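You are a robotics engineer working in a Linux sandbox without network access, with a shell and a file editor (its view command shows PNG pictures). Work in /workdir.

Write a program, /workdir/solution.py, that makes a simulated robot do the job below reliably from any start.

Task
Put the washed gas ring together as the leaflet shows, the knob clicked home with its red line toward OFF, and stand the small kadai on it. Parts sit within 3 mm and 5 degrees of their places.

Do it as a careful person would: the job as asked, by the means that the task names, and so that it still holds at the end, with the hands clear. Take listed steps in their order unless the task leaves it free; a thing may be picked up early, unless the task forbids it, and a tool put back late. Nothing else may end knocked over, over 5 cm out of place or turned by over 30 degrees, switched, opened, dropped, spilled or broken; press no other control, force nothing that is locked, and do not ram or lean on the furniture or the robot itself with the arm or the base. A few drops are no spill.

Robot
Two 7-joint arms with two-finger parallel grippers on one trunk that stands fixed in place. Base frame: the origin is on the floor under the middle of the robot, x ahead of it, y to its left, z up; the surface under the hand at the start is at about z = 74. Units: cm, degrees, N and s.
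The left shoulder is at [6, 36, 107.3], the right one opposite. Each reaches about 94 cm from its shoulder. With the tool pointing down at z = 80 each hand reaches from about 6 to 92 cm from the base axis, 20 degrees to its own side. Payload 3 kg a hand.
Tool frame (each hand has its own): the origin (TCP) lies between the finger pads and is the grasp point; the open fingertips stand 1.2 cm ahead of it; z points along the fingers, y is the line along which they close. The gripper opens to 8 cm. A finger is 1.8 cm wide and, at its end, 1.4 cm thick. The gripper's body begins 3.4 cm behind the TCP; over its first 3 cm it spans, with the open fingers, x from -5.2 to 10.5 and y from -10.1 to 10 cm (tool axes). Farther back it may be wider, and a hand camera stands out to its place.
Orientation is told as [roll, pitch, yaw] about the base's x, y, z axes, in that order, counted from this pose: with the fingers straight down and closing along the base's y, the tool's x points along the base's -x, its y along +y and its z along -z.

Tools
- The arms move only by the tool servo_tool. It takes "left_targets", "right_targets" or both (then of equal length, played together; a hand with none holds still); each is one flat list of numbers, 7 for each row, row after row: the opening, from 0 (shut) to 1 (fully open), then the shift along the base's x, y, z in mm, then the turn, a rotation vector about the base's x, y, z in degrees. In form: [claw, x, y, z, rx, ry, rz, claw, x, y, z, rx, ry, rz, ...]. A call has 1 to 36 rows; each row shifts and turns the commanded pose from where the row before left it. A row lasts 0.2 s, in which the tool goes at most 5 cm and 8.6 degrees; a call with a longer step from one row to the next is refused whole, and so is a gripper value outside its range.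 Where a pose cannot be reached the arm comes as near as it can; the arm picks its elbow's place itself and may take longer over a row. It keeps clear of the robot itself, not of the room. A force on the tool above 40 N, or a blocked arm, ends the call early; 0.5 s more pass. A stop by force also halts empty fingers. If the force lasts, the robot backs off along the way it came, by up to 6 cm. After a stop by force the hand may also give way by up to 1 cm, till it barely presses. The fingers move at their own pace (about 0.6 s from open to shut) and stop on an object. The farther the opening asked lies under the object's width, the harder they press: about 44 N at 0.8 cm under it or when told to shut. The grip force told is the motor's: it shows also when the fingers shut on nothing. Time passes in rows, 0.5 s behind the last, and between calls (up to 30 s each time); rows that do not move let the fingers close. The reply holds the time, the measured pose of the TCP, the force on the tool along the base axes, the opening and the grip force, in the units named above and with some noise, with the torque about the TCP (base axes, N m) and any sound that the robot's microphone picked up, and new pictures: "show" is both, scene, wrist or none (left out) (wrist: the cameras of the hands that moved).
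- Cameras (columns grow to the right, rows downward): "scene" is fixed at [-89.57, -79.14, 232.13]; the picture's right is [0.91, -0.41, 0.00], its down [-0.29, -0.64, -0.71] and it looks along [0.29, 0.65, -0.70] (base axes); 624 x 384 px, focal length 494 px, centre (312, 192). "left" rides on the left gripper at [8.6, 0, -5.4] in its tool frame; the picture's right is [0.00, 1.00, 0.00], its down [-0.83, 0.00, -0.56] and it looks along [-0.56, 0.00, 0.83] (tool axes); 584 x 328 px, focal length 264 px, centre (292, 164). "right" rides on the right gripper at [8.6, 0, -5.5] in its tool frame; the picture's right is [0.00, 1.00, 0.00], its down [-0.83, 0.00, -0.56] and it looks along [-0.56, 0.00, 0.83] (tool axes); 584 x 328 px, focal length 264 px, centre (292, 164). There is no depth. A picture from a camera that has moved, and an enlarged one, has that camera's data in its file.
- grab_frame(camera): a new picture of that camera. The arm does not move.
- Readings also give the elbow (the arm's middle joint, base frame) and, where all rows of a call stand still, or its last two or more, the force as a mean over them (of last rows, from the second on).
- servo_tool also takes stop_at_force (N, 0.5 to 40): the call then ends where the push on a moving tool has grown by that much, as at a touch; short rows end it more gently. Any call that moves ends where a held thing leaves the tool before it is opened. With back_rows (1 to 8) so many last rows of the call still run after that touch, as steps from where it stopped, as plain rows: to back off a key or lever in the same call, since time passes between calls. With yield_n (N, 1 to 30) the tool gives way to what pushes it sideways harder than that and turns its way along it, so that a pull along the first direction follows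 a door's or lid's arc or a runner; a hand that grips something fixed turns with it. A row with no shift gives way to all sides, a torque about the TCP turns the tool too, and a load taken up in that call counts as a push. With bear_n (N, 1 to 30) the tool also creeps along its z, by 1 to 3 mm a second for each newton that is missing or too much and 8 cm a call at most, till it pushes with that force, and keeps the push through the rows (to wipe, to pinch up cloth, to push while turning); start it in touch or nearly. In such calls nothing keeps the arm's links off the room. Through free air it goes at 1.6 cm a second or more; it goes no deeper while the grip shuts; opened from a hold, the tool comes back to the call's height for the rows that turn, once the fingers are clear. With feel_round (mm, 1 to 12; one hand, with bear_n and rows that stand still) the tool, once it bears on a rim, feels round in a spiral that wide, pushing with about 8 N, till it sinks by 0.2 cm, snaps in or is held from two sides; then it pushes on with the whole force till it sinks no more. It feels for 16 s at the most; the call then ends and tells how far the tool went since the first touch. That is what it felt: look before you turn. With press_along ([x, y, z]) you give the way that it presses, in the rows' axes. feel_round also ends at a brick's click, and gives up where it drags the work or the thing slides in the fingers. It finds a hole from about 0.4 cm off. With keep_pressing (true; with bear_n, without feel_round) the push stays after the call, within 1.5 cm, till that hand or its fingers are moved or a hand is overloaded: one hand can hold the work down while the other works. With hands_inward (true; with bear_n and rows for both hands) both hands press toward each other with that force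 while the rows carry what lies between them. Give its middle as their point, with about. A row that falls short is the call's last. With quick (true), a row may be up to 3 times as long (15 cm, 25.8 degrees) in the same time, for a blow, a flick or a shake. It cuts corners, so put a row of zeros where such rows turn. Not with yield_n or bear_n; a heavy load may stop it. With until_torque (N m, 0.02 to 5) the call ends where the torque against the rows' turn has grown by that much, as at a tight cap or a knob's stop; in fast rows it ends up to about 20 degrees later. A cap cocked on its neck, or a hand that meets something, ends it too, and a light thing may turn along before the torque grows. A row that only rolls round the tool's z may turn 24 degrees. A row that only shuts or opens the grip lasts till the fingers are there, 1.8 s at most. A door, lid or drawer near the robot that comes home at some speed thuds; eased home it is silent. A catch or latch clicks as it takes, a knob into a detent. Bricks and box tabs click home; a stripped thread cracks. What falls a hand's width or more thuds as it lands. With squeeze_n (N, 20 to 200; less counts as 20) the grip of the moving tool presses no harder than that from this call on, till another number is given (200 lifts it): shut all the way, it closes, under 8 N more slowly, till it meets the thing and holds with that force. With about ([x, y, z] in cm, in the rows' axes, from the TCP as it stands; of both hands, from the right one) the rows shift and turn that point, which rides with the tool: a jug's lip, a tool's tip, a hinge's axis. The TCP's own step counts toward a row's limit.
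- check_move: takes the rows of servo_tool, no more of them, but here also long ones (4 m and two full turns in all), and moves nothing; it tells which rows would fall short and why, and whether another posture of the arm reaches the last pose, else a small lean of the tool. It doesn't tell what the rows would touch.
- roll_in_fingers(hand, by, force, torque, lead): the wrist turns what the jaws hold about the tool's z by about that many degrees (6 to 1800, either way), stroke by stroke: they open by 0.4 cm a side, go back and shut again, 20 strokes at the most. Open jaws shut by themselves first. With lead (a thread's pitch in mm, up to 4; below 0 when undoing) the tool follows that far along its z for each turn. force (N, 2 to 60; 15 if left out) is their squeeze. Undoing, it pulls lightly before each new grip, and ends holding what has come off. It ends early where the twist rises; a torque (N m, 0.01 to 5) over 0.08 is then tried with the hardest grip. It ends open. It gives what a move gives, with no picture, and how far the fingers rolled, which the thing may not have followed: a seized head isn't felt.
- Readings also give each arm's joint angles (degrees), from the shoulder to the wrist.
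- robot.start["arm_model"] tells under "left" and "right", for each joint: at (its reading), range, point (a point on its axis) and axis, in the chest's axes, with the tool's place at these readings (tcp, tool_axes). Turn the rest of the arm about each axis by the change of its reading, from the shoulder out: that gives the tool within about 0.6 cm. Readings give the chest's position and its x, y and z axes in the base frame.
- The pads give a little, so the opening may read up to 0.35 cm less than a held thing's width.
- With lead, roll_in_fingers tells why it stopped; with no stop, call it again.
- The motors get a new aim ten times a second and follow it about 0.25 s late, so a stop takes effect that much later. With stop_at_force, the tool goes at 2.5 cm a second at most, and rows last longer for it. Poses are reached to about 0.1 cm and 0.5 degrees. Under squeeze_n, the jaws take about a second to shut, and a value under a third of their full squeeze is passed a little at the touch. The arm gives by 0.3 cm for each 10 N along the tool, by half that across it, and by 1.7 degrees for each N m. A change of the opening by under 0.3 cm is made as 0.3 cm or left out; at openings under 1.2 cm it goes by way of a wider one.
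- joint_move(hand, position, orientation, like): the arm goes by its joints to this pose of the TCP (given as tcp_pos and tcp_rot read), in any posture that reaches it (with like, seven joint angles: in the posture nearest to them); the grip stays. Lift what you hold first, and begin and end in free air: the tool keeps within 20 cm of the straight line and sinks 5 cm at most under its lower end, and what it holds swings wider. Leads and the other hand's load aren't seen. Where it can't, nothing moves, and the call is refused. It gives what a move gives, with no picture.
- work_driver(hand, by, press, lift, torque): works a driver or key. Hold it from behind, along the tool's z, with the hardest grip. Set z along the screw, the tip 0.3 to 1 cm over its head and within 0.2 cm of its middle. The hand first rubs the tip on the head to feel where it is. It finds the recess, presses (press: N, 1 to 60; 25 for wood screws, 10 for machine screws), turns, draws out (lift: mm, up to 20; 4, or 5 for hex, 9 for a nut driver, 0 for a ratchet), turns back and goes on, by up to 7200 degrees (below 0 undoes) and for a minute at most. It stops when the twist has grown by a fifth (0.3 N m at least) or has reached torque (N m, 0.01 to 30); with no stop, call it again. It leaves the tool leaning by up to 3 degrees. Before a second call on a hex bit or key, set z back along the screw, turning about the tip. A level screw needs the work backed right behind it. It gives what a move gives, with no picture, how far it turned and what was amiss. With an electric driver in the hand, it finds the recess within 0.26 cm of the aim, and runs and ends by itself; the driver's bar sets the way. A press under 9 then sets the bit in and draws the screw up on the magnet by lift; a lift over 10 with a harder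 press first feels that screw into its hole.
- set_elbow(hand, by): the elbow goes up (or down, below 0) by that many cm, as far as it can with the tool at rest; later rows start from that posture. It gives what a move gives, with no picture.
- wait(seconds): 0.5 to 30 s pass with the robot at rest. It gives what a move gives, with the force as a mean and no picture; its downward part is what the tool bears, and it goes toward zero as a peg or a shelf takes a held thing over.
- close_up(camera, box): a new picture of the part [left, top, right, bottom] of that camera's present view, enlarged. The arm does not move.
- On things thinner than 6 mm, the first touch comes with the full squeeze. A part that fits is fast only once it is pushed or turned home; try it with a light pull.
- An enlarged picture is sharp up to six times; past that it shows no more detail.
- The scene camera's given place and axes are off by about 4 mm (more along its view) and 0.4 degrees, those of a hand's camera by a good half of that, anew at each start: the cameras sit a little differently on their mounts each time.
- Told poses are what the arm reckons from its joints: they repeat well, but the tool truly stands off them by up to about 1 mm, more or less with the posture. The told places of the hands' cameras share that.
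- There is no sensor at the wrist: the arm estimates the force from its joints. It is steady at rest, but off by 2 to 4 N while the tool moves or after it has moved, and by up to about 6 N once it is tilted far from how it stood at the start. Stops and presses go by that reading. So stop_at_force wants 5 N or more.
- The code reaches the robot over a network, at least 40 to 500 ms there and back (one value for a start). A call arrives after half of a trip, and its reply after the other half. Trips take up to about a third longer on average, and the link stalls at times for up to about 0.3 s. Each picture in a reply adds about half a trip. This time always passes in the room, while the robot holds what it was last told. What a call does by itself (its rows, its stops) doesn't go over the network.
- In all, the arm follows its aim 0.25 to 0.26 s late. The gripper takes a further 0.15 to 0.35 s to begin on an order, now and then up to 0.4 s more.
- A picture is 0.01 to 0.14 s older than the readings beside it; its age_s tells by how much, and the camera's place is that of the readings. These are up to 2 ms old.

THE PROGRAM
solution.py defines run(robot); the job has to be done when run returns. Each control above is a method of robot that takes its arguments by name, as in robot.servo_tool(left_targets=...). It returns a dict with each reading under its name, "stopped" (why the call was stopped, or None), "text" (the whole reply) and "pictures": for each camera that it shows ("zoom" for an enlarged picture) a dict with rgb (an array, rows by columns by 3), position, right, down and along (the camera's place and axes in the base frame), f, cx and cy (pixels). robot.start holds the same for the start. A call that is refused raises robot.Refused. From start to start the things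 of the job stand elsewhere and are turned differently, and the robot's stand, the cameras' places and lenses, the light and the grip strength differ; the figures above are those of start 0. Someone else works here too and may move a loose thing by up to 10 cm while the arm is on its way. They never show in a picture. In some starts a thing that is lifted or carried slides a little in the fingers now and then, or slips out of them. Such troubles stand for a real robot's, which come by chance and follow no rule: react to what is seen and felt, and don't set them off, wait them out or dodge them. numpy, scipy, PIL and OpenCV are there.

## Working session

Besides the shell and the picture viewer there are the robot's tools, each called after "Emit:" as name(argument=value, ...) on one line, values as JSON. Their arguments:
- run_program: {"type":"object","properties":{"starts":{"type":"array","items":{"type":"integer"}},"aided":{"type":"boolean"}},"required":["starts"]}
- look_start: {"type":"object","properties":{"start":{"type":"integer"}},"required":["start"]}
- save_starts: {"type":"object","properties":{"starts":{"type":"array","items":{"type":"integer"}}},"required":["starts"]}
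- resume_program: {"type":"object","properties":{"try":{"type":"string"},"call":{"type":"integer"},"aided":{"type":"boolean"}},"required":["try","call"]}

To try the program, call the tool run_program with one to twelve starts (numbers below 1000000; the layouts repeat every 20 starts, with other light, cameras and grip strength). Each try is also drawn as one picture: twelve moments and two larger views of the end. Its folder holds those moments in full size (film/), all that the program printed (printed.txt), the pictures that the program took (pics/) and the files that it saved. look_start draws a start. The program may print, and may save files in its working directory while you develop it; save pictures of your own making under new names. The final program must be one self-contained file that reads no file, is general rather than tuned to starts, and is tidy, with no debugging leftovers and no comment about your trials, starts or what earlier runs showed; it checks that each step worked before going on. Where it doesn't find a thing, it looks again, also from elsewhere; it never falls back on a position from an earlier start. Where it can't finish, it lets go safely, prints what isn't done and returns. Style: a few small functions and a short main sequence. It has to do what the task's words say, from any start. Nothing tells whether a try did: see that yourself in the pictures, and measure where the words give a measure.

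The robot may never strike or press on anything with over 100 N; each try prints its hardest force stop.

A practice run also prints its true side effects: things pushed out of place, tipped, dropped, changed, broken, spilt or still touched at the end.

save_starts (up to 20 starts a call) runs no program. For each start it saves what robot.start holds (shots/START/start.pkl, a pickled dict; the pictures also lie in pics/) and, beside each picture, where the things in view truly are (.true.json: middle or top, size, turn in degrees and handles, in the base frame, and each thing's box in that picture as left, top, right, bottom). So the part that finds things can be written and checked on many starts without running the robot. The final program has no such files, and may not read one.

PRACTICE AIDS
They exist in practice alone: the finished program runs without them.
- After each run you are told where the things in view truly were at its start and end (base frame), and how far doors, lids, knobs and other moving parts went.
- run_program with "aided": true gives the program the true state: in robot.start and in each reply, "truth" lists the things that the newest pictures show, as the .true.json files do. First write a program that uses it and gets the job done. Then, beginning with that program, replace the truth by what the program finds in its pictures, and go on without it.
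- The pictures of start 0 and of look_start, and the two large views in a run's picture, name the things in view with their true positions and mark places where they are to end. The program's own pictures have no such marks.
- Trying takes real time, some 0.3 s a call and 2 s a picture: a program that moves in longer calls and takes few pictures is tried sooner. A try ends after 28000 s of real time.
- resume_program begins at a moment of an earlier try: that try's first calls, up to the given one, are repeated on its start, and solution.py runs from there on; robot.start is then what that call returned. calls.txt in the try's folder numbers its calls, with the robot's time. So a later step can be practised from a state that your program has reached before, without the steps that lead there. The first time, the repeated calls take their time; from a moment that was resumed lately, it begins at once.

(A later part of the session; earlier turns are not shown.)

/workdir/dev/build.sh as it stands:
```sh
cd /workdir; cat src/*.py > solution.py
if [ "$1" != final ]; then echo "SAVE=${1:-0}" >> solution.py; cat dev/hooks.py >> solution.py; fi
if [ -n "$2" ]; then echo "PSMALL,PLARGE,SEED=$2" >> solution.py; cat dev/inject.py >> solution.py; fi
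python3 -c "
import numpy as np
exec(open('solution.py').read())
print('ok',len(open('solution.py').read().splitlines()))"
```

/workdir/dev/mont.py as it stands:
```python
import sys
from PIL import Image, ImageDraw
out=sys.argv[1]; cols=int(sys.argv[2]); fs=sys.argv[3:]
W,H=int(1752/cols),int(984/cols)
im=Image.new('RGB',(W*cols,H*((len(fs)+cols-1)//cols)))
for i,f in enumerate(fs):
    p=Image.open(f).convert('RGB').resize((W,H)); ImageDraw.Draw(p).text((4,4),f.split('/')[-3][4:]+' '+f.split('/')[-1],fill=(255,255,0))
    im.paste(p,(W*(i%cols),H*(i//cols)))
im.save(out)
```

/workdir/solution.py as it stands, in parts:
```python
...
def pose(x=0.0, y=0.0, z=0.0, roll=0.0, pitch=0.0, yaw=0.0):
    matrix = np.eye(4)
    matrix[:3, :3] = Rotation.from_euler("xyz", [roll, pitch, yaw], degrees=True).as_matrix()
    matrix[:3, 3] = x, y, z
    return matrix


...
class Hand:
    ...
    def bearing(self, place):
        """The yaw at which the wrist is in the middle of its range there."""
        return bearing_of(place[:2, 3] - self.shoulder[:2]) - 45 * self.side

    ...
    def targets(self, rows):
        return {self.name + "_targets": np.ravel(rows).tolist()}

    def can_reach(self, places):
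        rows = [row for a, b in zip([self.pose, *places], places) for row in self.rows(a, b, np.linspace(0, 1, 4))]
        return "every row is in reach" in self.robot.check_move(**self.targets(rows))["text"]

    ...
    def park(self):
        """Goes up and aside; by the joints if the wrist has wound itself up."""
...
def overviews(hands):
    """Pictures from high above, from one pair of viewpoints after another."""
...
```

View /workdir/dev/m1.png

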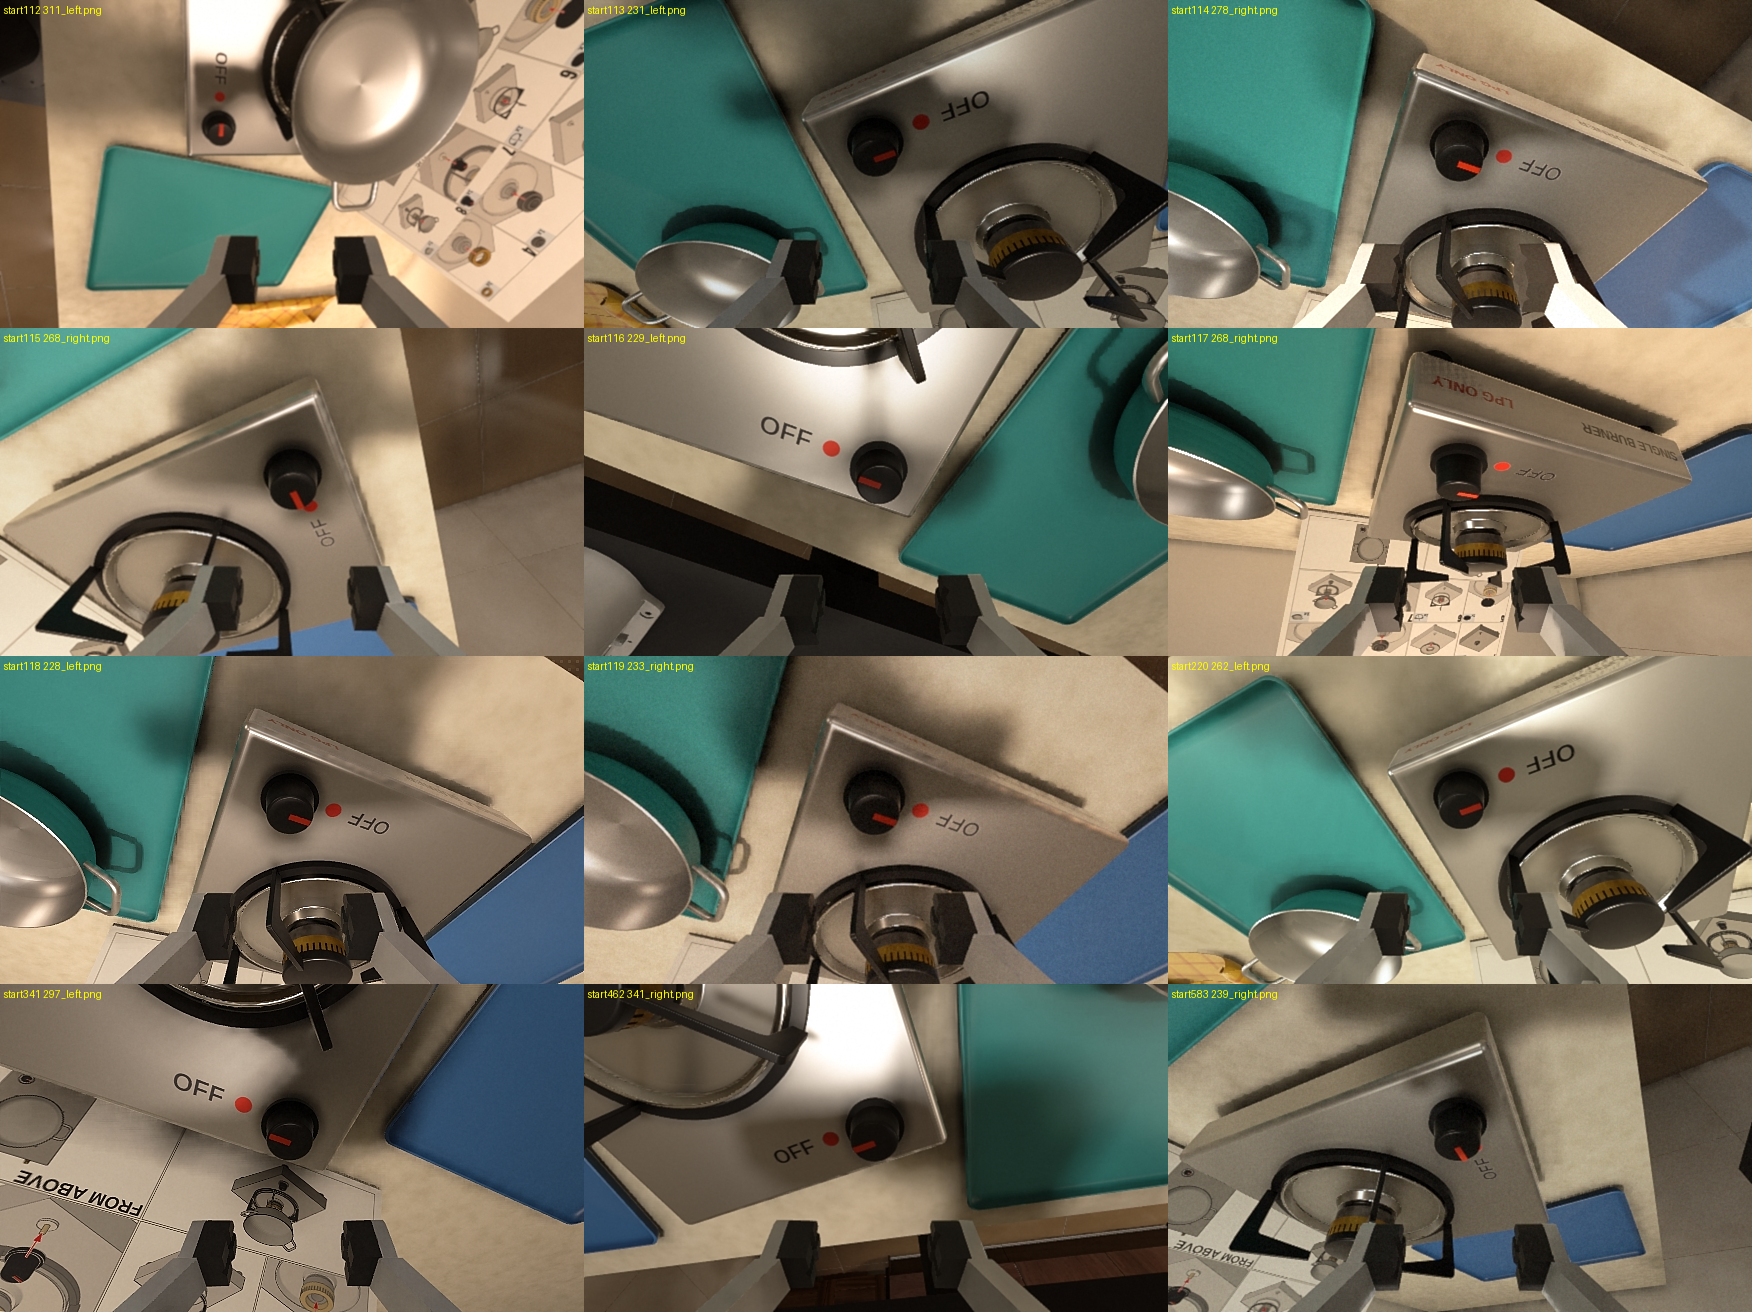

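View /workdir/dev/m2.png

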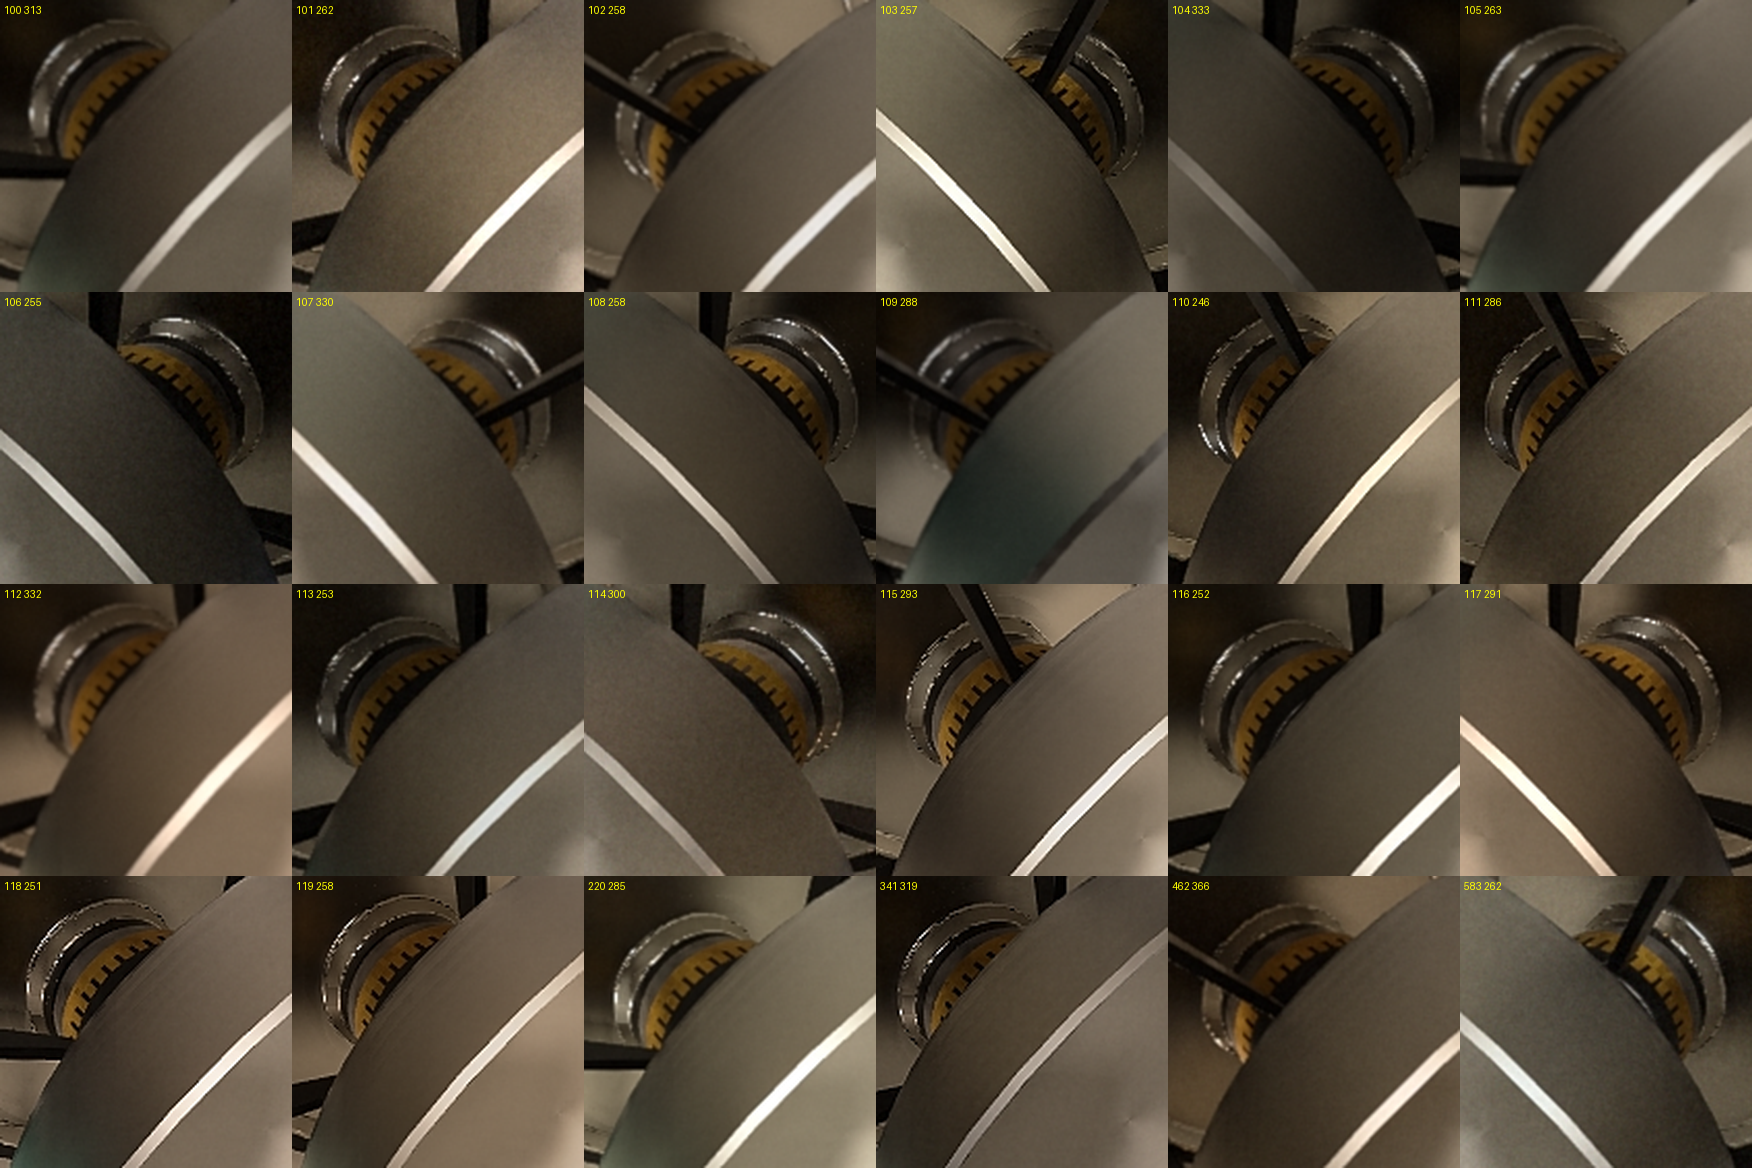

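Emit:
run_program(starts=[1204,2305,3406,4507,5608,6709,7810,8911,10012,21113,32214,43315])

```text
start 1204: the program ran to its end; ended at 474 s after 277 calls; force stops 0; side effects: none; picture: runs/040_start1204/film.png
truly, at the start (base frame, cm): single gas ring middle [46.1, 12.5, 78.2], turned -82.0 degrees; round drip tray middle [38.7, 48.8, 75.0], turned -92.0 degrees; grey burner base middle [42.1, -12.9, 75.5], turned 88.0 degrees; black burner top middle [41.5, -20.2, 75.1], turned -90.0 degrees; four prong pot rest middle [55.1, 39.3, 77.4], turned -92.0 degrees; small aluminium kadai middle [55.0, -17.0, 77.5], turned -90.0 degrees; black gas ring knob middle [33.1, -34.5, 75.2], turned 98.0 degrees; gas ring leaflet middle [78.3, 11.8, 87.3], turned -89.0 degrees; teal drying tray middle [47.0, -17.0, 74.6], turned -90.0 degrees; yellow napkin middle [66.1, -45.9, 74.6], its own corners [[58.7, -45.8, 74.1], [48.4, -55.4, 74.2], [67.1, -39.7, 74.2], [85.5, -39.3, 74.9]], 54% lying open
truly, at the end (base frame, cm): single gas ring middle [46.1, 12.5, 78.2], turned -82.0 degrees; round drip tray middle [48.8, 13.0, 80.6], turned -87.0 degrees; grey burner base middle [48.9, 13.0, 82.3], turned 93.0 degrees; brass flame ring middle [48.9, 12.9, 83.5], turned -82.0 degrees; black burner top middle [48.9, 12.8, 84.2], turned -81.0 degrees; four prong pot rest middle [48.7, 13.0, 83.0], turned -82.0 degrees; small aluminium kadai middle [49.0, 12.9, 89.1], turned -82.0 degrees; blue drying tray middle [47.6, 43.2, 74.6], turned -92.0 degrees
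the part has slipped out of the fingers

start 2305: the program ran to its end; ended at 337 s after 242 calls; force stops 0; side effects: none; picture: runs/040_start2305/film.png
truly, at the start (base frame, cm): single gas ring middle [42.9, 28.3, 78.2], turned -88.0 degrees; round drip tray middle [38.8, 68.0, 75.0], turned -91.0 degrees; grey burner base middle [41.9, 4.0, 75.5], turned 89.0 degrees; brass flame ring middle [33.8, 7.3, 75.0], turned 9.0 degrees; black burner top middle [40.8, -4.5, 75.1], turned -91.0 degrees; four prong pot rest middle [55.5, 59.0, 77.4], turned -91.0 degrees; small aluminium kadai middle [54.4, -1.6, 77.5], turned -91.0 degrees; black gas ring knob middle [39.8, -13.0, 75.6], turned -154.0 degrees; teal drying tray middle [46.4, -1.4, 74.6], turned -91.0 degrees; gas ring leaflet middle [78.0, 28.0, 87.3], turned -90.0 degrees; yellow napkin middle [66.1, -30.9, 74.6], its own corners [[58.7, -30.8, 74.1], [48.4, -40.4, 74.2], [67.1, -24.7, 74.2], [85.5, -24.3, 74.9]], 54% lying open
truly, at the end (base frame, cm): single gas ring middle [42.8, 28.3, 78.2], turned -88.0 degrees; round drip tray middle [45.6, 28.3, 80.6], turned -91.0 degrees; four prong pot rest middle [45.7, 28.4, 83.0], turned -88.0 degrees; small aluminium kadai middle [45.6, 28.2, 89.1], turned -89.0 degrees; black gas ring knob middle [33.3, 20.4, 81.5], turned -87.0 degrees; blue drying tray middle [48.0, 62.7, 74.6], turned -91.0 degrees

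start 3406: the program ran to its end; ended at 301 s after 231 calls; force stops 0; side effects: none; picture: runs/040_start3406/film.png
truly, at the start (base frame, cm): single gas ring middle [44.9, 12.6, 78.2], turned -96.0 degrees; round drip tray middle [38.1, 48.4, 75.0], turned -93.0 degrees; grey burner base middle [41.5, -8.2, 75.5], turned -90.0 degrees; brass flame ring middle [34.5, -14.2, 75.0], turned -90.0 degrees; black burner top middle [41.5, -20.2, 75.1], turned -90.0 degrees; four prong pot rest middle [54.4, 38.8, 77.4], turned -93.0 degrees; small aluminium kadai middle [55.0, -17.0, 77.5], turned -90.0 degrees; black gas ring knob middle [37.3, -33.1, 75.2], turned -66.0 degrees; gas ring leaflet middle [78.0, 14.5, 87.3], turned -91.0 degrees; teal drying tray middle [47.0, -17.0, 74.6], turned -90.0 degrees; yellow napkin middle [66.1, -45.9, 74.6], its own corners [[58.7, -45.8, 74.1], [48.4, -55.4, 74.2], [67.1, -39.7, 74.2], [85.5, -39.3, 74.9]], 54% lying open
truly, at the end (base frame, cm): single gas ring middle [44.9, 12.6, 78.2], turned -96.0 degrees; round drip tray middle [47.7, 12.3, 80.6], turned -97.0 degrees; grey burner base middle [47.7, 12.4, 82.3], turned -95.0 degrees; brass flame ring middle [47.6, 12.3, 83.5], turned -97.0 degrees; black burner top middle [47.7, 12.3, 84.2], turned -96.0 degrees; four prong pot rest middle [47.7, 12.3, 83.0], turned -97.0 degrees; small aluminium kadai middle [47.7, 12.3, 89.1], turned -98.0 degrees; black gas ring knob middle [34.3, 6.3, 81.5], turned -97.0 degrees; blue drying tray middle [47.0, 42.8, 74.6], turned -93.0 degrees

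start 4507: the program ran to its end; ended at 434 s after 272 calls; force stops 0; side effects: none; picture: runs/040_start4507/film.png
truly, at the start (base frame, cm): single gas ring middle [66.5, 8.0, 78.2], turned -101.0 degrees; round drip tray middle [54.3, 47.4, 75.0], turned -90.0 degrees; grey burner base middle [56.5, -13.2, 75.5], turned -90.0 degrees; brass flame ring middle [49.5, -19.2, 75.0], turned -90.0 degrees; black burner top middle [56.5, -25.2, 75.1], turned -90.0 degrees; four prong pot rest middle [71.0, 38.6, 77.4], turned -90.0 degrees; small aluminium kadai middle [70.0, -22.0, 77.5], turned -90.0 degrees; black gas ring knob middle [60.4, -38.8, 75.2], turned 173.0 degrees; teal drying tray middle [62.0, -22.0, 74.6], turned -90.0 degrees; gas ring leaflet middle [93.0, 8.0, 87.3], turned -90.0 degrees; blue drying tray middle [63.4, 42.2, 74.6], turned -90.0 degrees; yellow napkin middle [81.1, -50.9, 74.6], its own corners [[73.7, -50.8, 74.1], [63.4, -60.4, 74.2], [82.1, -44.7, 74.2], [100.5, -44.3, 74.9]], 54% lying open
truly, at the end (base frame, cm): single gas ring middle [66.5, 8.0, 78.2], turned -101.0 degrees; round drip tray middle [69.3, 7.5, 80.6], turned -108.0 degrees; grey burner base middle [69.2, 7.5, 82.3], turned -85.0 degrees; brass flame ring middle [69.2, 7.5, 83.5], turned -105.0 degrees; black burner top middle [69.2, 7.5, 84.2], turned -62.0 degrees; four prong pot rest middle [69.2, 7.4, 83.0], turned -101.0 degrees; small aluminium kadai middle [69.3, 7.5, 89.1], turned -101.0 degrees; black gas ring knob middle [55.4, 2.5, 81.5], turned -101.0 degrees
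the part has slipped out of the fingers

start 5608: the program ran to its end; ended at 867 s after 388 calls; force stops 0; side effects: none; picture: runs/040_start5608/film.png
truly, at the start (base frame, cm): single gas ring middle [50.8, 14.0, 78.2], turned -83.0 degrees; round drip tray middle [36.0, 49.4, 75.0], turned -88.0 degrees; grey burner base middle [41.9, -7.3, 75.5], turned -87.0 degrees; black burner top middle [42.5, -19.2, 75.1], turned -87.0 degrees; four prong pot rest middle [53.1, 41.3, 77.4], turned -88.0 degrees; small aluminium kadai middle [55.8, -15.4, 77.5], turned -87.0 degrees; black gas ring knob middle [32.2, -34.3, 75.2], turned -89.0 degrees; yellow napkin middle [66.1, -46.0, 74.6], its own corners [[58.6, -45.8, 74.1], [48.4, -55.4, 74.2], [67.1, -39.8, 74.2], [85.5, -39.3, 74.9]], 54% lying open; teal drying tray middle [47.8, -15.8, 74.6], turned -87.0 degrees; gas ring leaflet middle [78.0, 13.0, 87.3], turned -90.0 degrees; blue drying tray middle [45.4, 44.6, 74.6], turned -88.0 degrees
truly, at the end (base frame, cm): single gas ring middle [50.8, 14.0, 78.2], turned -83.0 degrees; round drip tray middle [53.6, 14.3, 80.6], turned -78.0 degrees; grey burner base middle [53.5, 14.3, 82.3], turned -81.0 degrees; brass flame ring middle [53.5, 14.4, 83.5], turned -92.0 degrees; black burner top middle [53.5, 14.4, 84.2], turned -80.0 degrees; four prong pot rest middle [53.5, 14.3, 83.0], turned -83.0 degrees; small aluminium kadai middle [55.8, -15.4, 77.5], turned -87.0 degrees; black gas ring knob middle [29.9, -39.0, 75.2], turned -83.0 degrees; blue drying tray middle [45.4, 44.6, 74.6], turned -88.0 degrees
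the part has slipped out of the fingers
the knob has been moved
Not done: knob, kadai

start 6709: the program ran to its end; ended at 285 s after 226 calls; force stops 0; side effects: none; picture: runs/040_start6709/film.png
truly, at the start (base frame, cm): single gas ring middle [57.3, 18.4, 78.2], turned -176.0 degrees; round drip tray middle [42.9, 58.6, 75.0], turned -97.0 degrees; grey burner base middle [46.5, -3.2, 75.5], turned -90.0 degrees; brass flame ring middle [38.5, -7.9, 75.0], turned -170.0 degrees; black burner top middle [46.5, -15.2, 75.1], turned -90.0 degrees; four prong pot rest middle [58.5, 47.8, 77.4], turned -97.0 degrees; small aluminium kadai middle [60.0, -12.0, 77.5], turned -90.0 degrees; black gas ring knob middle [37.0, -20.6, 75.6], turned -50.0 degrees; gas ring leaflet middle [81.2, 9.3, 87.3], turned -90.0 degrees; teal drying tray middle [52.0, -12.0, 74.6], turned -90.0 degrees; yellow napkin middle [71.1, -41.0, 74.6], its own corners [[63.6, -40.8, 74.1], [53.4, -50.4, 74.2], [72.1, -34.8, 74.2], [90.5, -34.3, 74.9]], 54% lying open; blue drying tray middle [51.4, 52.3, 74.6], turned -97.0 degrees
truly, at the end (base frame, cm): single gas ring middle [57.3, 18.4, 78.2], turned -176.0 degrees; round drip tray middle [57.4, 15.6, 80.6], turned -92.0 degrees; brass flame ring middle [57.4, 15.5, 83.5], turned -164.0 degrees; four prong pot rest middle [57.4, 15.7, 83.0], turned -86.0 degrees; small aluminium kadai middle [57.4, 15.6, 89.1], turned 4.0 degrees; black gas ring knob middle [49.2, 27.7, 81.5], turned -178.0 degrees; blue drying tray middle [51.4, 52.3, 74.6], turned -97.0 degrees

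start 7810: the program ran to its end; ended at 295 s after 229 calls; force stops 0; side effects: none; picture: runs/040_start7810/film.png
truly, at the start (base frame, cm): single gas ring middle [54.0, 22.9, 78.2], turned -84.0 degrees; round drip tray middle [46.7, 60.5, 75.0], turned -93.0 degrees; grey burner base middle [51.9, 2.9, 75.5], turned -90.0 degrees; brass flame ring middle [44.9, -3.1, 75.0], turned -90.0 degrees; black burner top middle [51.9, -9.1, 75.1], turned -90.0 degrees; four prong pot rest middle [63.0, 50.9, 77.4], turned -93.0 degrees; small aluminium kadai middle [65.4, -5.9, 77.5], turned -90.0 degrees; black gas ring knob middle [43.7, -16.5, 75.6], turned -4.0 degrees; teal drying tray middle [57.4, -5.9, 74.6], turned -90.0 degrees; blue drying tray middle [55.6, 54.8, 74.6], turned -93.0 degrees; yellow napkin middle [76.1, -36.0, 74.6], its own corners [[68.6, -35.8, 74.1], [58.4, -45.4, 74.2], [77.1, -29.8, 74.2], [95.5, -29.3, 74.9]], 54% lying open
truly, at the end (base frame, cm): single gas ring middle [54.0, 22.9, 78.2], turned -84.0 degrees; round drip tray middle [56.7, 23.3, 80.6], turned -85.0 degrees; four prong pot rest middle [56.7, 23.3, 83.0], turned -84.0 degrees; small aluminium kadai middle [56.8, 23.3, 89.1], turned -84.0 degrees; black gas ring knob middle [45.0, 14.4, 81.5], turned -83.0 degrees; blue drying tray middle [55.6, 54.8, 74.6], turned -93.0 degrees

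start 8911: the program ran to its end; ended at 323 s after 229 calls; force stops 0; side effects: none; picture: runs/040_start8911/film.png
truly, at the start (base frame, cm): single gas ring middle [45.5, 13.2, 78.2], turned 100.0 degrees; round drip tray middle [38.0, 49.9, 75.0], turned -93.0 degrees; grey burner base middle [42.5, -9.0, 75.5], turned -95.0 degrees; brass flame ring middle [35.0, -14.4, 75.0], turned -95.0 degrees; black burner top middle [41.5, -21.0, 75.1], turned -95.0 degrees; four prong pot rest middle [54.4, 40.3, 77.4], turned -93.0 degrees; small aluminium kadai middle [55.2, -18.9, 77.5], turned -95.0 degrees; black gas ring knob middle [34.6, -28.3, 75.6], turned 110.0 degrees; gas ring leaflet middle [78.0, 13.0, 87.3], turned -90.0 degrees; teal drying tray middle [47.2, -18.3, 74.6], turned -95.0 degrees; yellow napkin middle [66.1, -46.0, 74.6], its own corners [[58.6, -45.8, 74.1], [48.4, -55.4, 74.2], [67.1, -39.8, 74.2], [85.5, -39.3, 74.9]], 54% lying open
truly, at the end (base frame, cm): single gas ring middle [45.5, 13.2, 78.2], turned 100.0 degrees; round drip tray middle [42.7, 12.7, 80.6], turned -112.0 degrees; brass flame ring middle [42.8, 12.7, 83.5], turned -85.0 degrees; four prong pot rest middle [42.7, 12.7, 83.0], turned -80.0 degrees; small aluminium kadai middle [42.8, 12.6, 89.1], turned -79.0 degrees; blue drying tray middle [47.0, 44.3, 74.6], turned -93.0 degrees

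start 10012: the program ran to its end; ended at 377 s after 230 calls; force stops 0; side effects: none; picture: runs/040_start10012/film.png
truly, at the start (base frame, cm): single gas ring middle [55.8, 23.3, 78.2], turned -80.0 degrees; round drip tray middle [42.5, 59.8, 75.0], turned -92.0 degrees; grey burner base middle [47.9, 1.0, 75.5], turned -94.0 degrees; brass flame ring middle [40.5, -4.5, 75.0], turned -94.0 degrees; black burner top middle [47.1, -11.0, 75.1], turned -94.0 degrees; four prong pot rest middle [59.0, 50.3, 77.4], turned -92.0 degrees; small aluminium kadai middle [60.8, -8.7, 77.5], turned -94.0 degrees; black gas ring knob middle [45.8, -19.3, 75.6], turned 49.0 degrees; teal drying tray middle [52.8, -8.1, 74.6], turned -94.0 degrees; gas ring leaflet middle [83.0, 23.0, 87.3], turned -90.0 degrees; blue drying tray middle [51.5, 54.2, 74.6], turned -92.0 degrees; yellow napkin middle [71.1, -36.0, 74.6], its own corners [[63.6, -35.8, 74.1], [53.4, -45.4, 74.2], [72.1, -29.8, 74.2], [90.5, -29.3, 74.9]], 54% lying open
truly, at the end (base frame, cm): single gas ring middle [55.8, 23.3, 78.2], turned -80.0 degrees; round drip tray middle [58.6, 23.8, 80.6], turned -82.0 degrees; four prong pot rest middle [58.6, 23.9, 83.0], turned -80.0 degrees; small aluminium kadai middle [58.7, 23.9, 89.1], turned -80.0 degrees; black gas ring knob middle [47.5, 14.2, 81.5], turned -80.0 degrees

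start 21113: the program ran to its end; ended at 293 s after 228 calls; force stops 0; side effects: none; picture: runs/040_start21113/film.png
truly, at the start (base frame, cm): single gas ring middle [56.1, 27.8, 78.2], turned -85.0 degrees; round drip tray middle [41.8, 62.4, 75.0], turned -86.0 degrees; grey burner base middle [47.1, 6.5, 75.5], turned -91.0 degrees; brass flame ring middle [40.0, 0.7, 75.0], turned -91.0 degrees; black burner top middle [46.9, -5.5, 75.1], turned -91.0 degrees; four prong pot rest middle [59.2, 54.9, 77.4], turned -86.0 degrees; small aluminium kadai middle [60.4, -2.6, 77.5], turned -91.0 degrees; black gas ring knob middle [37.9, -13.4, 75.6], turned 179.0 degrees; teal drying tray middle [52.4, -2.4, 74.6], turned -91.0 degrees; blue drying tray middle [51.4, 58.0, 74.6], turned -86.0 degrees; gas ring leaflet middle [82.9, 31.3, 87.3], turned -88.0 degrees; yellow napkin middle [71.1, -30.9, 74.6], its own corners [[63.7, -30.8, 74.1], [53.4, -40.4, 74.2], [72.1, -24.7, 74.2], [90.5, -24.3, 74.9]], 54% lying open
truly, at the end (base frame, cm): single gas ring middle [56.1, 27.8, 78.2], turned -85.0 degrees; round drip tray middle [58.8, 28.1, 80.6], turned -80.0 degrees; brass flame ring middle [58.8, 28.1, 83.5], turned -84.0 degrees; four prong pot rest middle [58.8, 28.2, 83.0], turned -84.0 degrees; small aluminium kadai middle [58.9, 28.1, 89.1], turned -84.0 degrees; black gas ring knob middle [47.0, 19.5, 81.5], turned -85.0 degrees; blue drying tray middle [51.4, 58.0, 74.6], turned -86.0 degrees

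start 32214: the program ran to its end; ended at 381 s after 238 calls; force stops 0; side effects: none; picture: runs/040_start32214/film.png
truly, at the start (base frame, cm): single gas ring middle [43.6, 8.5, 78.2], turned -88.0 degrees; round drip tray middle [37.4, 43.7, 75.0], turned -90.0 degrees; grey burner base middle [42.0, -11.9, 75.5], turned -88.0 degrees; brass flame ring middle [35.3, -18.2, 75.0], turned -88.0 degrees; black burner top middle [42.5, -23.9, 75.1], turned -88.0 degrees; four prong pot rest middle [54.2, 34.9, 77.4], turned -90.0 degrees; small aluminium kadai middle [55.9, -20.1, 77.5], turned -88.0 degrees; black gas ring knob middle [37.1, -39.3, 75.2], turned 36.0 degrees; gas ring leaflet middle [77.9, 13.0, 87.3], turned -90.0 degrees; teal drying tray middle [47.9, -20.5, 74.6], turned -88.0 degrees; blue drying tray middle [46.6, 38.5, 74.6], turned -90.0 degrees; yellow napkin middle [66.1, -50.9, 74.6], its own corners [[58.7, -50.8, 74.1], [48.4, -60.4, 74.2], [67.1, -44.7, 74.2], [85.5, -44.3, 74.9]], 54% lying open
truly, at the end (base frame, cm): single gas ring middle [43.6, 8.5, 78.2], turned -88.0 degrees; round drip tray middle [46.4, 8.5, 80.6], turned -86.0 degrees; grey burner base middle [46.4, 8.6, 82.3], turned -85.0 degrees; brass flame ring middle [46.4, 8.7, 83.5], turned -85.0 degrees; black burner top middle [46.5, 8.7, 84.2], turned -86.0 degrees; four prong pot rest middle [46.4, 8.5, 83.0], turned -88.0 degrees; small aluminium kadai middle [46.4, 8.7, 89.1], turned -89.0 degrees; black gas ring knob middle [34.1, 0.6, 81.5], turned -88.0 degrees; blue drying tray middle [46.6, 38.5, 74.6], turned -90.0 degrees

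start 43315: the program ran to its end; ended at 506 s after 265 calls; force stops 0; side effects: none; picture: runs/040_start43315/film.png
truly, at the start (base frame, cm): single gas ring middle [60.1, 24.1, 78.2], turned -91.0 degrees; round drip tray middle [53.8, 62.5, 75.0], turned -91.0 degrees; grey burner base middle [52.3, 3.8, 75.5], turned -144.0 degrees; brass flame ring middle [49.5, -4.2, 75.0], turned -90.0 degrees; black burner top middle [56.5, -10.2, 75.1], turned -90.0 degrees; four prong pot rest middle [70.3, 53.3, 77.4], turned -91.0 degrees; small aluminium kadai middle [70.0, -7.0, 77.5], turned -90.0 degrees; black gas ring knob middle [54.8, -24.4, 75.2], turned -60.0 degrees; teal drying tray middle [62.0, -7.0, 74.6], turned -90.0 degrees
truly, at the end (base frame, cm): single gas ring middle [60.1, 24.1, 78.2], turned -91.0 degrees; round drip tray middle [62.9, 24.1, 80.6], turned -94.0 degrees; four prong pot rest middle [62.9, 24.1, 83.0], turned -91.0 degrees; small aluminium kadai middle [62.9, 24.2, 89.1], turned -90.0 degrees; black gas ring knob middle [50.2, 16.8, 81.5], turned -91.0 degrees
the part has slipped out of the fingers
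```

```bash
cd /workdir && a=runs/040_start5608; ls $a/pics | grep png | tail -n +78 | tr '\n' ' '; echo; grep -n -E "grab_frame|joint" $a/calls.txt | tail -75 | cut -d: -f2 | awk '{printf "%s@%s ",$1,$2}'
```

```text
220_zoom.png 222_left.png 223_zoom.png 230_left.png 232_zoom.png 238_right.png 239_zoom.png 242_right.png 251_left.png 252_right.png 264_left.png 265_zoom.png 267_left.png 268_zoom.png 270_left.png 271_zoom.png 275_left.png 276_zoom.png 278_left.png 279_zoom.png 281_left.png 282_zoom.png 286_left.png 287_zoom.png 289_left.png 290_zoom.png 292_left.png 293_zoom.png 299_left.png 300_right.png 304_right.png 305_zoom.png 308_right.png 309_zoom.png 311_right.png 312_zoom.png 317_left.png 318_zoom.png 320_left.png 322_zoom.png 324_left.png 325_zoom.png 330_right.png 331_zoom.png 334_right.png 335_zoom.png 337_right.png 338_zoom.png 343_left.png 344_zoom.png 346_left.png 347_zoom.png 350_left.png 351_zoom.png 356_left.png 357_right.png 362_right.png 363_zoom.png 365_right.png 366_zoom.png 368_right.png 369_zoom.png 373_right.png 374_zoom.png 376_right.png 377_zoom.png 380_right.png 381_zoom.png 392_left.png 393_right.png 398_right.png 399_zoom.png 401_right.png 402_zoom.png 404_right.png 405_zoom.png 408_right.png 409_zoom.png 411_right.png 412_zoom.png 414_right.png 415_zoom.png 419_right.png 420_zoom.png 422_right.png 423_zoom.png 425_right.png 426_zoom.png 429_right.png 430_zoom.png 432_right.png 433_zoom.png 436_right.png 437_zoom.png 
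66@118.4 71@127.8 74@132.4 86@164.8 87@165.5 91@180.9 94@186.7 97@192.5 104@218.2 107@222.6 112@232.5 117@241.3 121@245.6 129@259.4 136@276.4 139@280.9 144@290.9 149@299.8 153@304.3 161@318.1 167@332.5 170@337.3 175@347.5 180@356.1 184@360.4 192@374.7 199@390.8 202@395.3 210@416.3 211@417.0 222@440.9 225@446.7 228@452.5 232@466.2 235@472.1 238@477.9 242@491.7 245@497.5 248@503.3 254@528.0 255@528.7 259@542.5 262@548.3 265@554.3 271@571.0 274@576.7 277@582.5 283@603.8 286@609.6 289@615.4 295@634.0 298@639.9 301@645.7 307@668.3 308@669.0 312@687.1 315@692.9 318@698.9 323@711.7 326@717.5 329@723.4 341@745.9 342@746.6 346@761.7 349@767.5 352@773.2 356@786.7 359@792.5 362@798.3 366@811.9 369@817.7 372@823.5 376@837.3 379@843.1 382@848.9 
```

```bash
cd /workdir && a=runs/040_start5608/pics; python3 dev/mont.py dev/m1.png 3 $a/238_right.png $a/242_right.png $a/252_right.png $a/300_right.png $a/357_right.png $a/393_right.png
```

```text
(no output)
```

View /workdir/dev/m1.png

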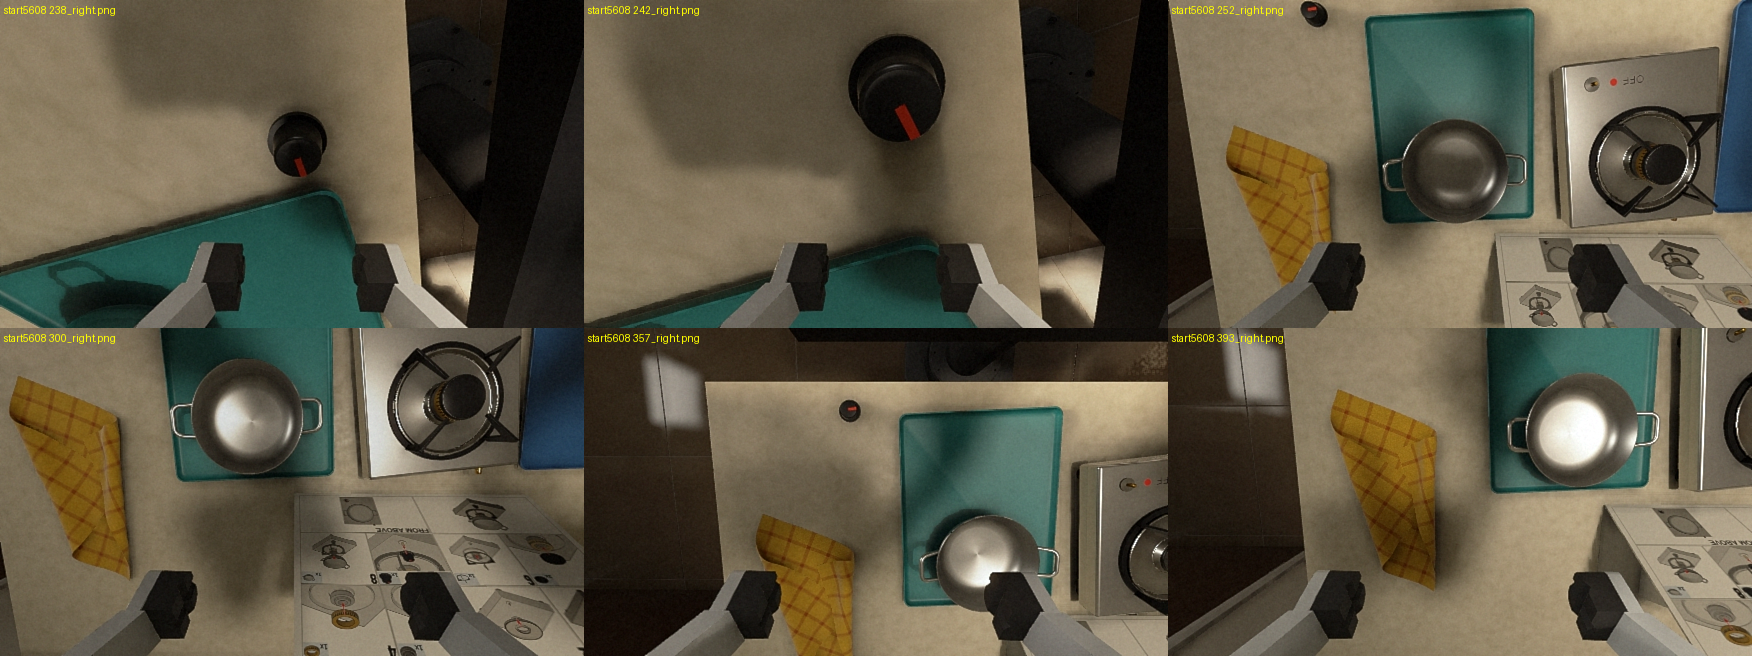

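```bash
cd /workdir && a=runs/040_start5608; sed -n '199,224p;305,313p' $a/calls.txt | awk '{printf "%s@%s:%s ",$1,$2,$4}'; echo; for n in 264 267 270 275 286 362 365 368 373 376 380; do echo $n $(cat $a/pics/${n}_[lr]*.json | cut -c1-45); done; sh dev/build.sh 0
```

```text
199@390.8:grab_frame 200@391.8:close_up 201@394.8:servo_tool 202@395.3:grab_frame 203@397.5:servo_tool 204@399.9:servo_tool 205@401.8:servo_tool 206@404.4:servo_tool 207@408.3:servo_tool 208@411.3:servo_tool 209@415.8:servo_tool 210@416.3:grab_frame 211@417.0:grab_frame 212@427.4:servo_tool 213@427.9:check_move 214@428.4:check_move 215@428.9:check_move 216@433.5:servo_tool 217@434.0:check_move 218@434.4:check_move 219@435.0:check_move 220@435.4:check_move 221@440.4:servo_tool 222@440.9:grab_frame 223@441.6:close_up 224@446.2:servo_tool 305@664.8:servo_tool 306@667.8:servo_tool 307@668.3:grab_frame 308@669.0:grab_frame 309@682.4:servo_tool 310@682.9:check_move 311@686.6:servo_tool 312@687.1:grab_frame 313@687.8:close_up 
264 {"position": [52.81, 11.92, 95.54], "right":
267 {"position": [55.72, 22.69, 95.55], "right":
270 {"position": [66.94, 21.66, 95.61], "right":
275 {"position": [52.71, 9.99, 95.55], "right": [
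286 {"position": [40.51, 13.09, 95.49], "right":
362 {"position": [47.98, -9.77, 95.41], "right":
365 {"position": [52.78, -26.01, 95.38], "right":
368 {"position": [69.54, -24.23, 95.36], "right":
373 {"position": [42.25, -49.45, 95.31], "right":
376 {"position": [31.87, -62.2, 95.25], "right":
380 {"position": [42.75, -74.57, 95.34], "right":
ok 1282
```

Emit:
run_program(starts=[5608], aided=true)

```text
start 5608: the program ran to its end; ended at 415 s after 232 calls; force stops 0; side effects: none; picture: runs/041_start5608/film.png
truly, at the start (base frame, cm): single gas ring middle [50.8, 14.0, 78.2], turned -83.0 degrees; round drip tray middle [36.0, 49.4, 75.0], turned -88.0 degrees; grey burner base middle [41.9, -7.3, 75.5], turned -87.0 degrees; black burner top middle [42.5, -19.2, 75.1], turned -87.0 degrees; four prong pot rest middle [53.1, 41.3, 77.4], turned -88.0 degrees; small aluminium kadai middle [55.8, -15.4, 77.5], turned -87.0 degrees; black gas ring knob middle [32.2, -34.3, 75.2], turned -89.0 degrees; yellow napkin middle [66.1, -46.0, 74.6], its own corners [[58.6, -45.8, 74.1], [48.4, -55.4, 74.2], [67.1, -39.8, 74.2], [85.5, -39.3, 74.9]], 54% lying open; teal drying tray middle [47.8, -15.8, 74.6], turned -87.0 degrees; gas ring leaflet middle [78.0, 13.0, 87.3], turned -90.0 degrees; blue drying tray middle [45.4, 44.6, 74.6], turned -88.0 degrees
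truly, at the end (base frame, cm): single gas ring middle [50.8, 14.0, 78.2], turned -83.0 degrees; round drip tray middle [53.6, 14.3, 80.6], turned -78.0 degrees; grey burner base middle [53.6, 14.3, 82.3], turned -77.0 degrees; brass flame ring middle [53.6, 14.3, 83.5], turned -92.0 degrees; black burner top middle [53.6, 14.4, 84.2], turned -83.0 degrees; four prong pot rest middle [53.5, 14.3, 83.0], turned -83.0 degrees; small aluminium kadai middle [53.5, 14.3, 89.1], turned -83.0 degrees; black gas ring knob middle [41.9, 5.4, 81.5], turned -83.0 degrees; blue drying tray middle [45.4, 44.6, 74.6], turned -88.0 degrees
78 vis 0.27 [53.58 14.31 89.22 | -0.1 -0.1 6.7]  err [0.08 0.01 0.12] yaw -0.3 truetilt 0
 401.8 #227    open 2.8 w 2.77 F [ 0.2  0.2 -0.1]
 406.5 #231    see r o049 kadai score 0.58 vis 0.80 [53.53 14.35 86.05 | 0.0 0.0 7.1]  err [0.03 0.05 0.05] yaw 0.1 truetilt 0
 406.5 #231 SEATED kadai [-0.07 0.04 0.07 | 0.0 0.0 0.4] TRUE [-0.07 -0.04  0.  ] yaw 0 tilt 0
 415.2 #232 END cpu 25
```

```bash
cd /workdir && cat dev/res26.py; cat dev/inject.py; ls dev
```

```text
_D=pickle.load(open('/workdir/dev/r26.pkl','rb'))
def _told(d):
    M=np.eye(4); M[:3]=np.column_stack([d['right'],d['down'],d['along'],d['position']]); return M
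def _run(robot):
    st=dict(robot.start); st['pictures']={'left':_D['000_left'],'right':_D['000_right']}; w={k:st[k] for k in ('left_grip_width','right_grip_width')}
    st.update({k:7.99 for k in w}); robot.start=st
    hands,table=[Hand(robot,'left'),Hand(robot,'right')],Table()
    for h in hands: h.width=w[h.name+'_grip_width']
    table.first_pictures=[Picture(_D[n],_told(_D[n])@inv(CAMERA_MOUNT)@h.mount) for n,h in zip(('006_left','007_right'),hands)]
    table.trays=find_trays(table.first_pictures); table.note(table.first_pictures,[table.stove,*SEARCH_ORDER])
    for s,xy in ((DRIP_TRAY,(38.1,48.4)),(BASE,(41.5,-8.2)),(FLAME_RING,(34.5,-14.2)),(TOP,(41.5,-20.2)),(KNOB,(37.3,-33.1))):
        if s not in table.places: print("missing",s.name); table.places[s]=pose(*xy,74.4)
    for s in STEPS[:6]: table.vacated.append(table.places[s.part])
    for s in STEPS[:5]: table.mark_fitted(s)
    table.places.pop(KNOB)
    print(do_step(hands,table,STEPS[5]))

# ---- dev: let parts fall during the carry (PLAN: probability per small part / per large part)
_INJ={'rng':None,'arm':None,'done':set()}
_line_up0=line_up
def line_up(hand,table,step,seat,held):
    rng=_INJ['rng']; small=step.part.underside is not None
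    if step.part.name not in _INJ['done'] and rng.random()<(PSMALL if small else PLARGE):
        _INJ['done'].add(step.part.name)
        height=table.top(step.part)+2+hand.pose[2,3]-step.part.lowest(hand.pose@held); target=seat@inv(held)@pose(*step.peek)
        hand.move(raised(hand.pose,height-hand.pose[2,3]))
        if target[2,3]<height: target=raised(target,height-target[2,3])
        change=hand.figures(target)-hand.figures(hand.pose)
        time=np.linspace(0,1,3+int(max(norm(change[:3])/3,abs(change[3:]).sum()/5.4)))
        rows=hand.rows(hand.pose,target,[*(time*time*(3-2*time)),1,1,1]); cut=int(rng.uniform(.12,.6)*len(rows))
        for r in rows[cut:]: r[0]=step.opening/8
        hand.way_back=None; hand.play(rows[:cut+4]); hand.opening=step.opening
        raise Setback('INJECTED DROP '+step.part.name)
    _INJ['done'].add(step.part.name)
    return _line_up0(hand,table,step,seat,held)
_run1=_run
def _run(robot):
    _INJ['rng']=np.random.default_rng(int(robot.start['pictures']['scene']['rgb'].sum())%100000+SEED); _run1(robot)
acc.py
ba.py
bad.pkl
base.py
build.sh
build_edge.sh
c1.py
cal.pkl
cal.py
chk.py
d1.py
d2.py
d3.py
d4.py
d5.py
d6.py
dd.py
dd2.py
dec.py
dec2.py
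dl.py
drops.py
e1.py
e2.py
e3.py
e4.py
e5.py
e6.py
e7.py
e8.py
ed.py
edge.py
ends.sh
exe.py
exk.py
exs.png
exs.py
fing.pkl
fing.py
fing2.py
fing3.pkl
fing3.py
fp.py
geo.py
geo2.py
gr.py
gr1.py
gr2.py
gr3.py
h1.py
h2.py
hooks.py
inject.py
k1.py
k2.py
k3.py
kd.py
kd1.py
lib.py
lib2.py
m1.png
m1.py
m2.png
mont.py
n1.py
ov.py
own.py
pick.py
plate.py
r26.pkl
res26.py
s2.py
s3.py
s4.py
s41.py
s5.py
spots.pkl
spots2.pkl
stack.py
sum.sh
surveys.pkl
sv.py
t1.py
t2.py
tools.py
u1.py
u2.py
v1.py
```

```bash
cd /workdir && sh dev/build.sh final && cat > dev/reach.py <<'EOF'

def run(robot):
    hands=[Hand(robot,'left'),Hand(robot,'right')]
    next(overviews(hands))
    spot=pose(29.9,-39,75.3); hand=hands[1]; hands[0].park()
    height=90; over,back=pose(*spot[:2,3],height),0.67*(height-spot[2,3])-5
    def txt(hand,places):
        rows=[row for a,b in zip([hand.pose,*places],places) for row in hand.rows(a,b,np.linspace(0,1,4))]
        return robot.check_move(**hand.targets(rows))['text']
    for tw in ((90,10,-70),(120,70,20),(0,-50,-100)):
        print(tw,txt(hand,[over@pose(yaw=hand.bearing(over)+t*hand.side)@pose(x=-back) for t in tw])[:500])
    for y in (-55,-45,-36,-28,-20,-10,0):
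        for x in (27,30,34,38):
            for height in (90,):
                over=pose(x,y,height)
                print(x,y,height,''.join('#' if hand.can_reach([over@pose(yaw=hand.bearing(over)+t*hand.side)@pose(x=-back)]) else '.' for t in range(-120,121,30)))
EOF
cat dev/reach.py >> solution.py
```

```text
ok 1177
```

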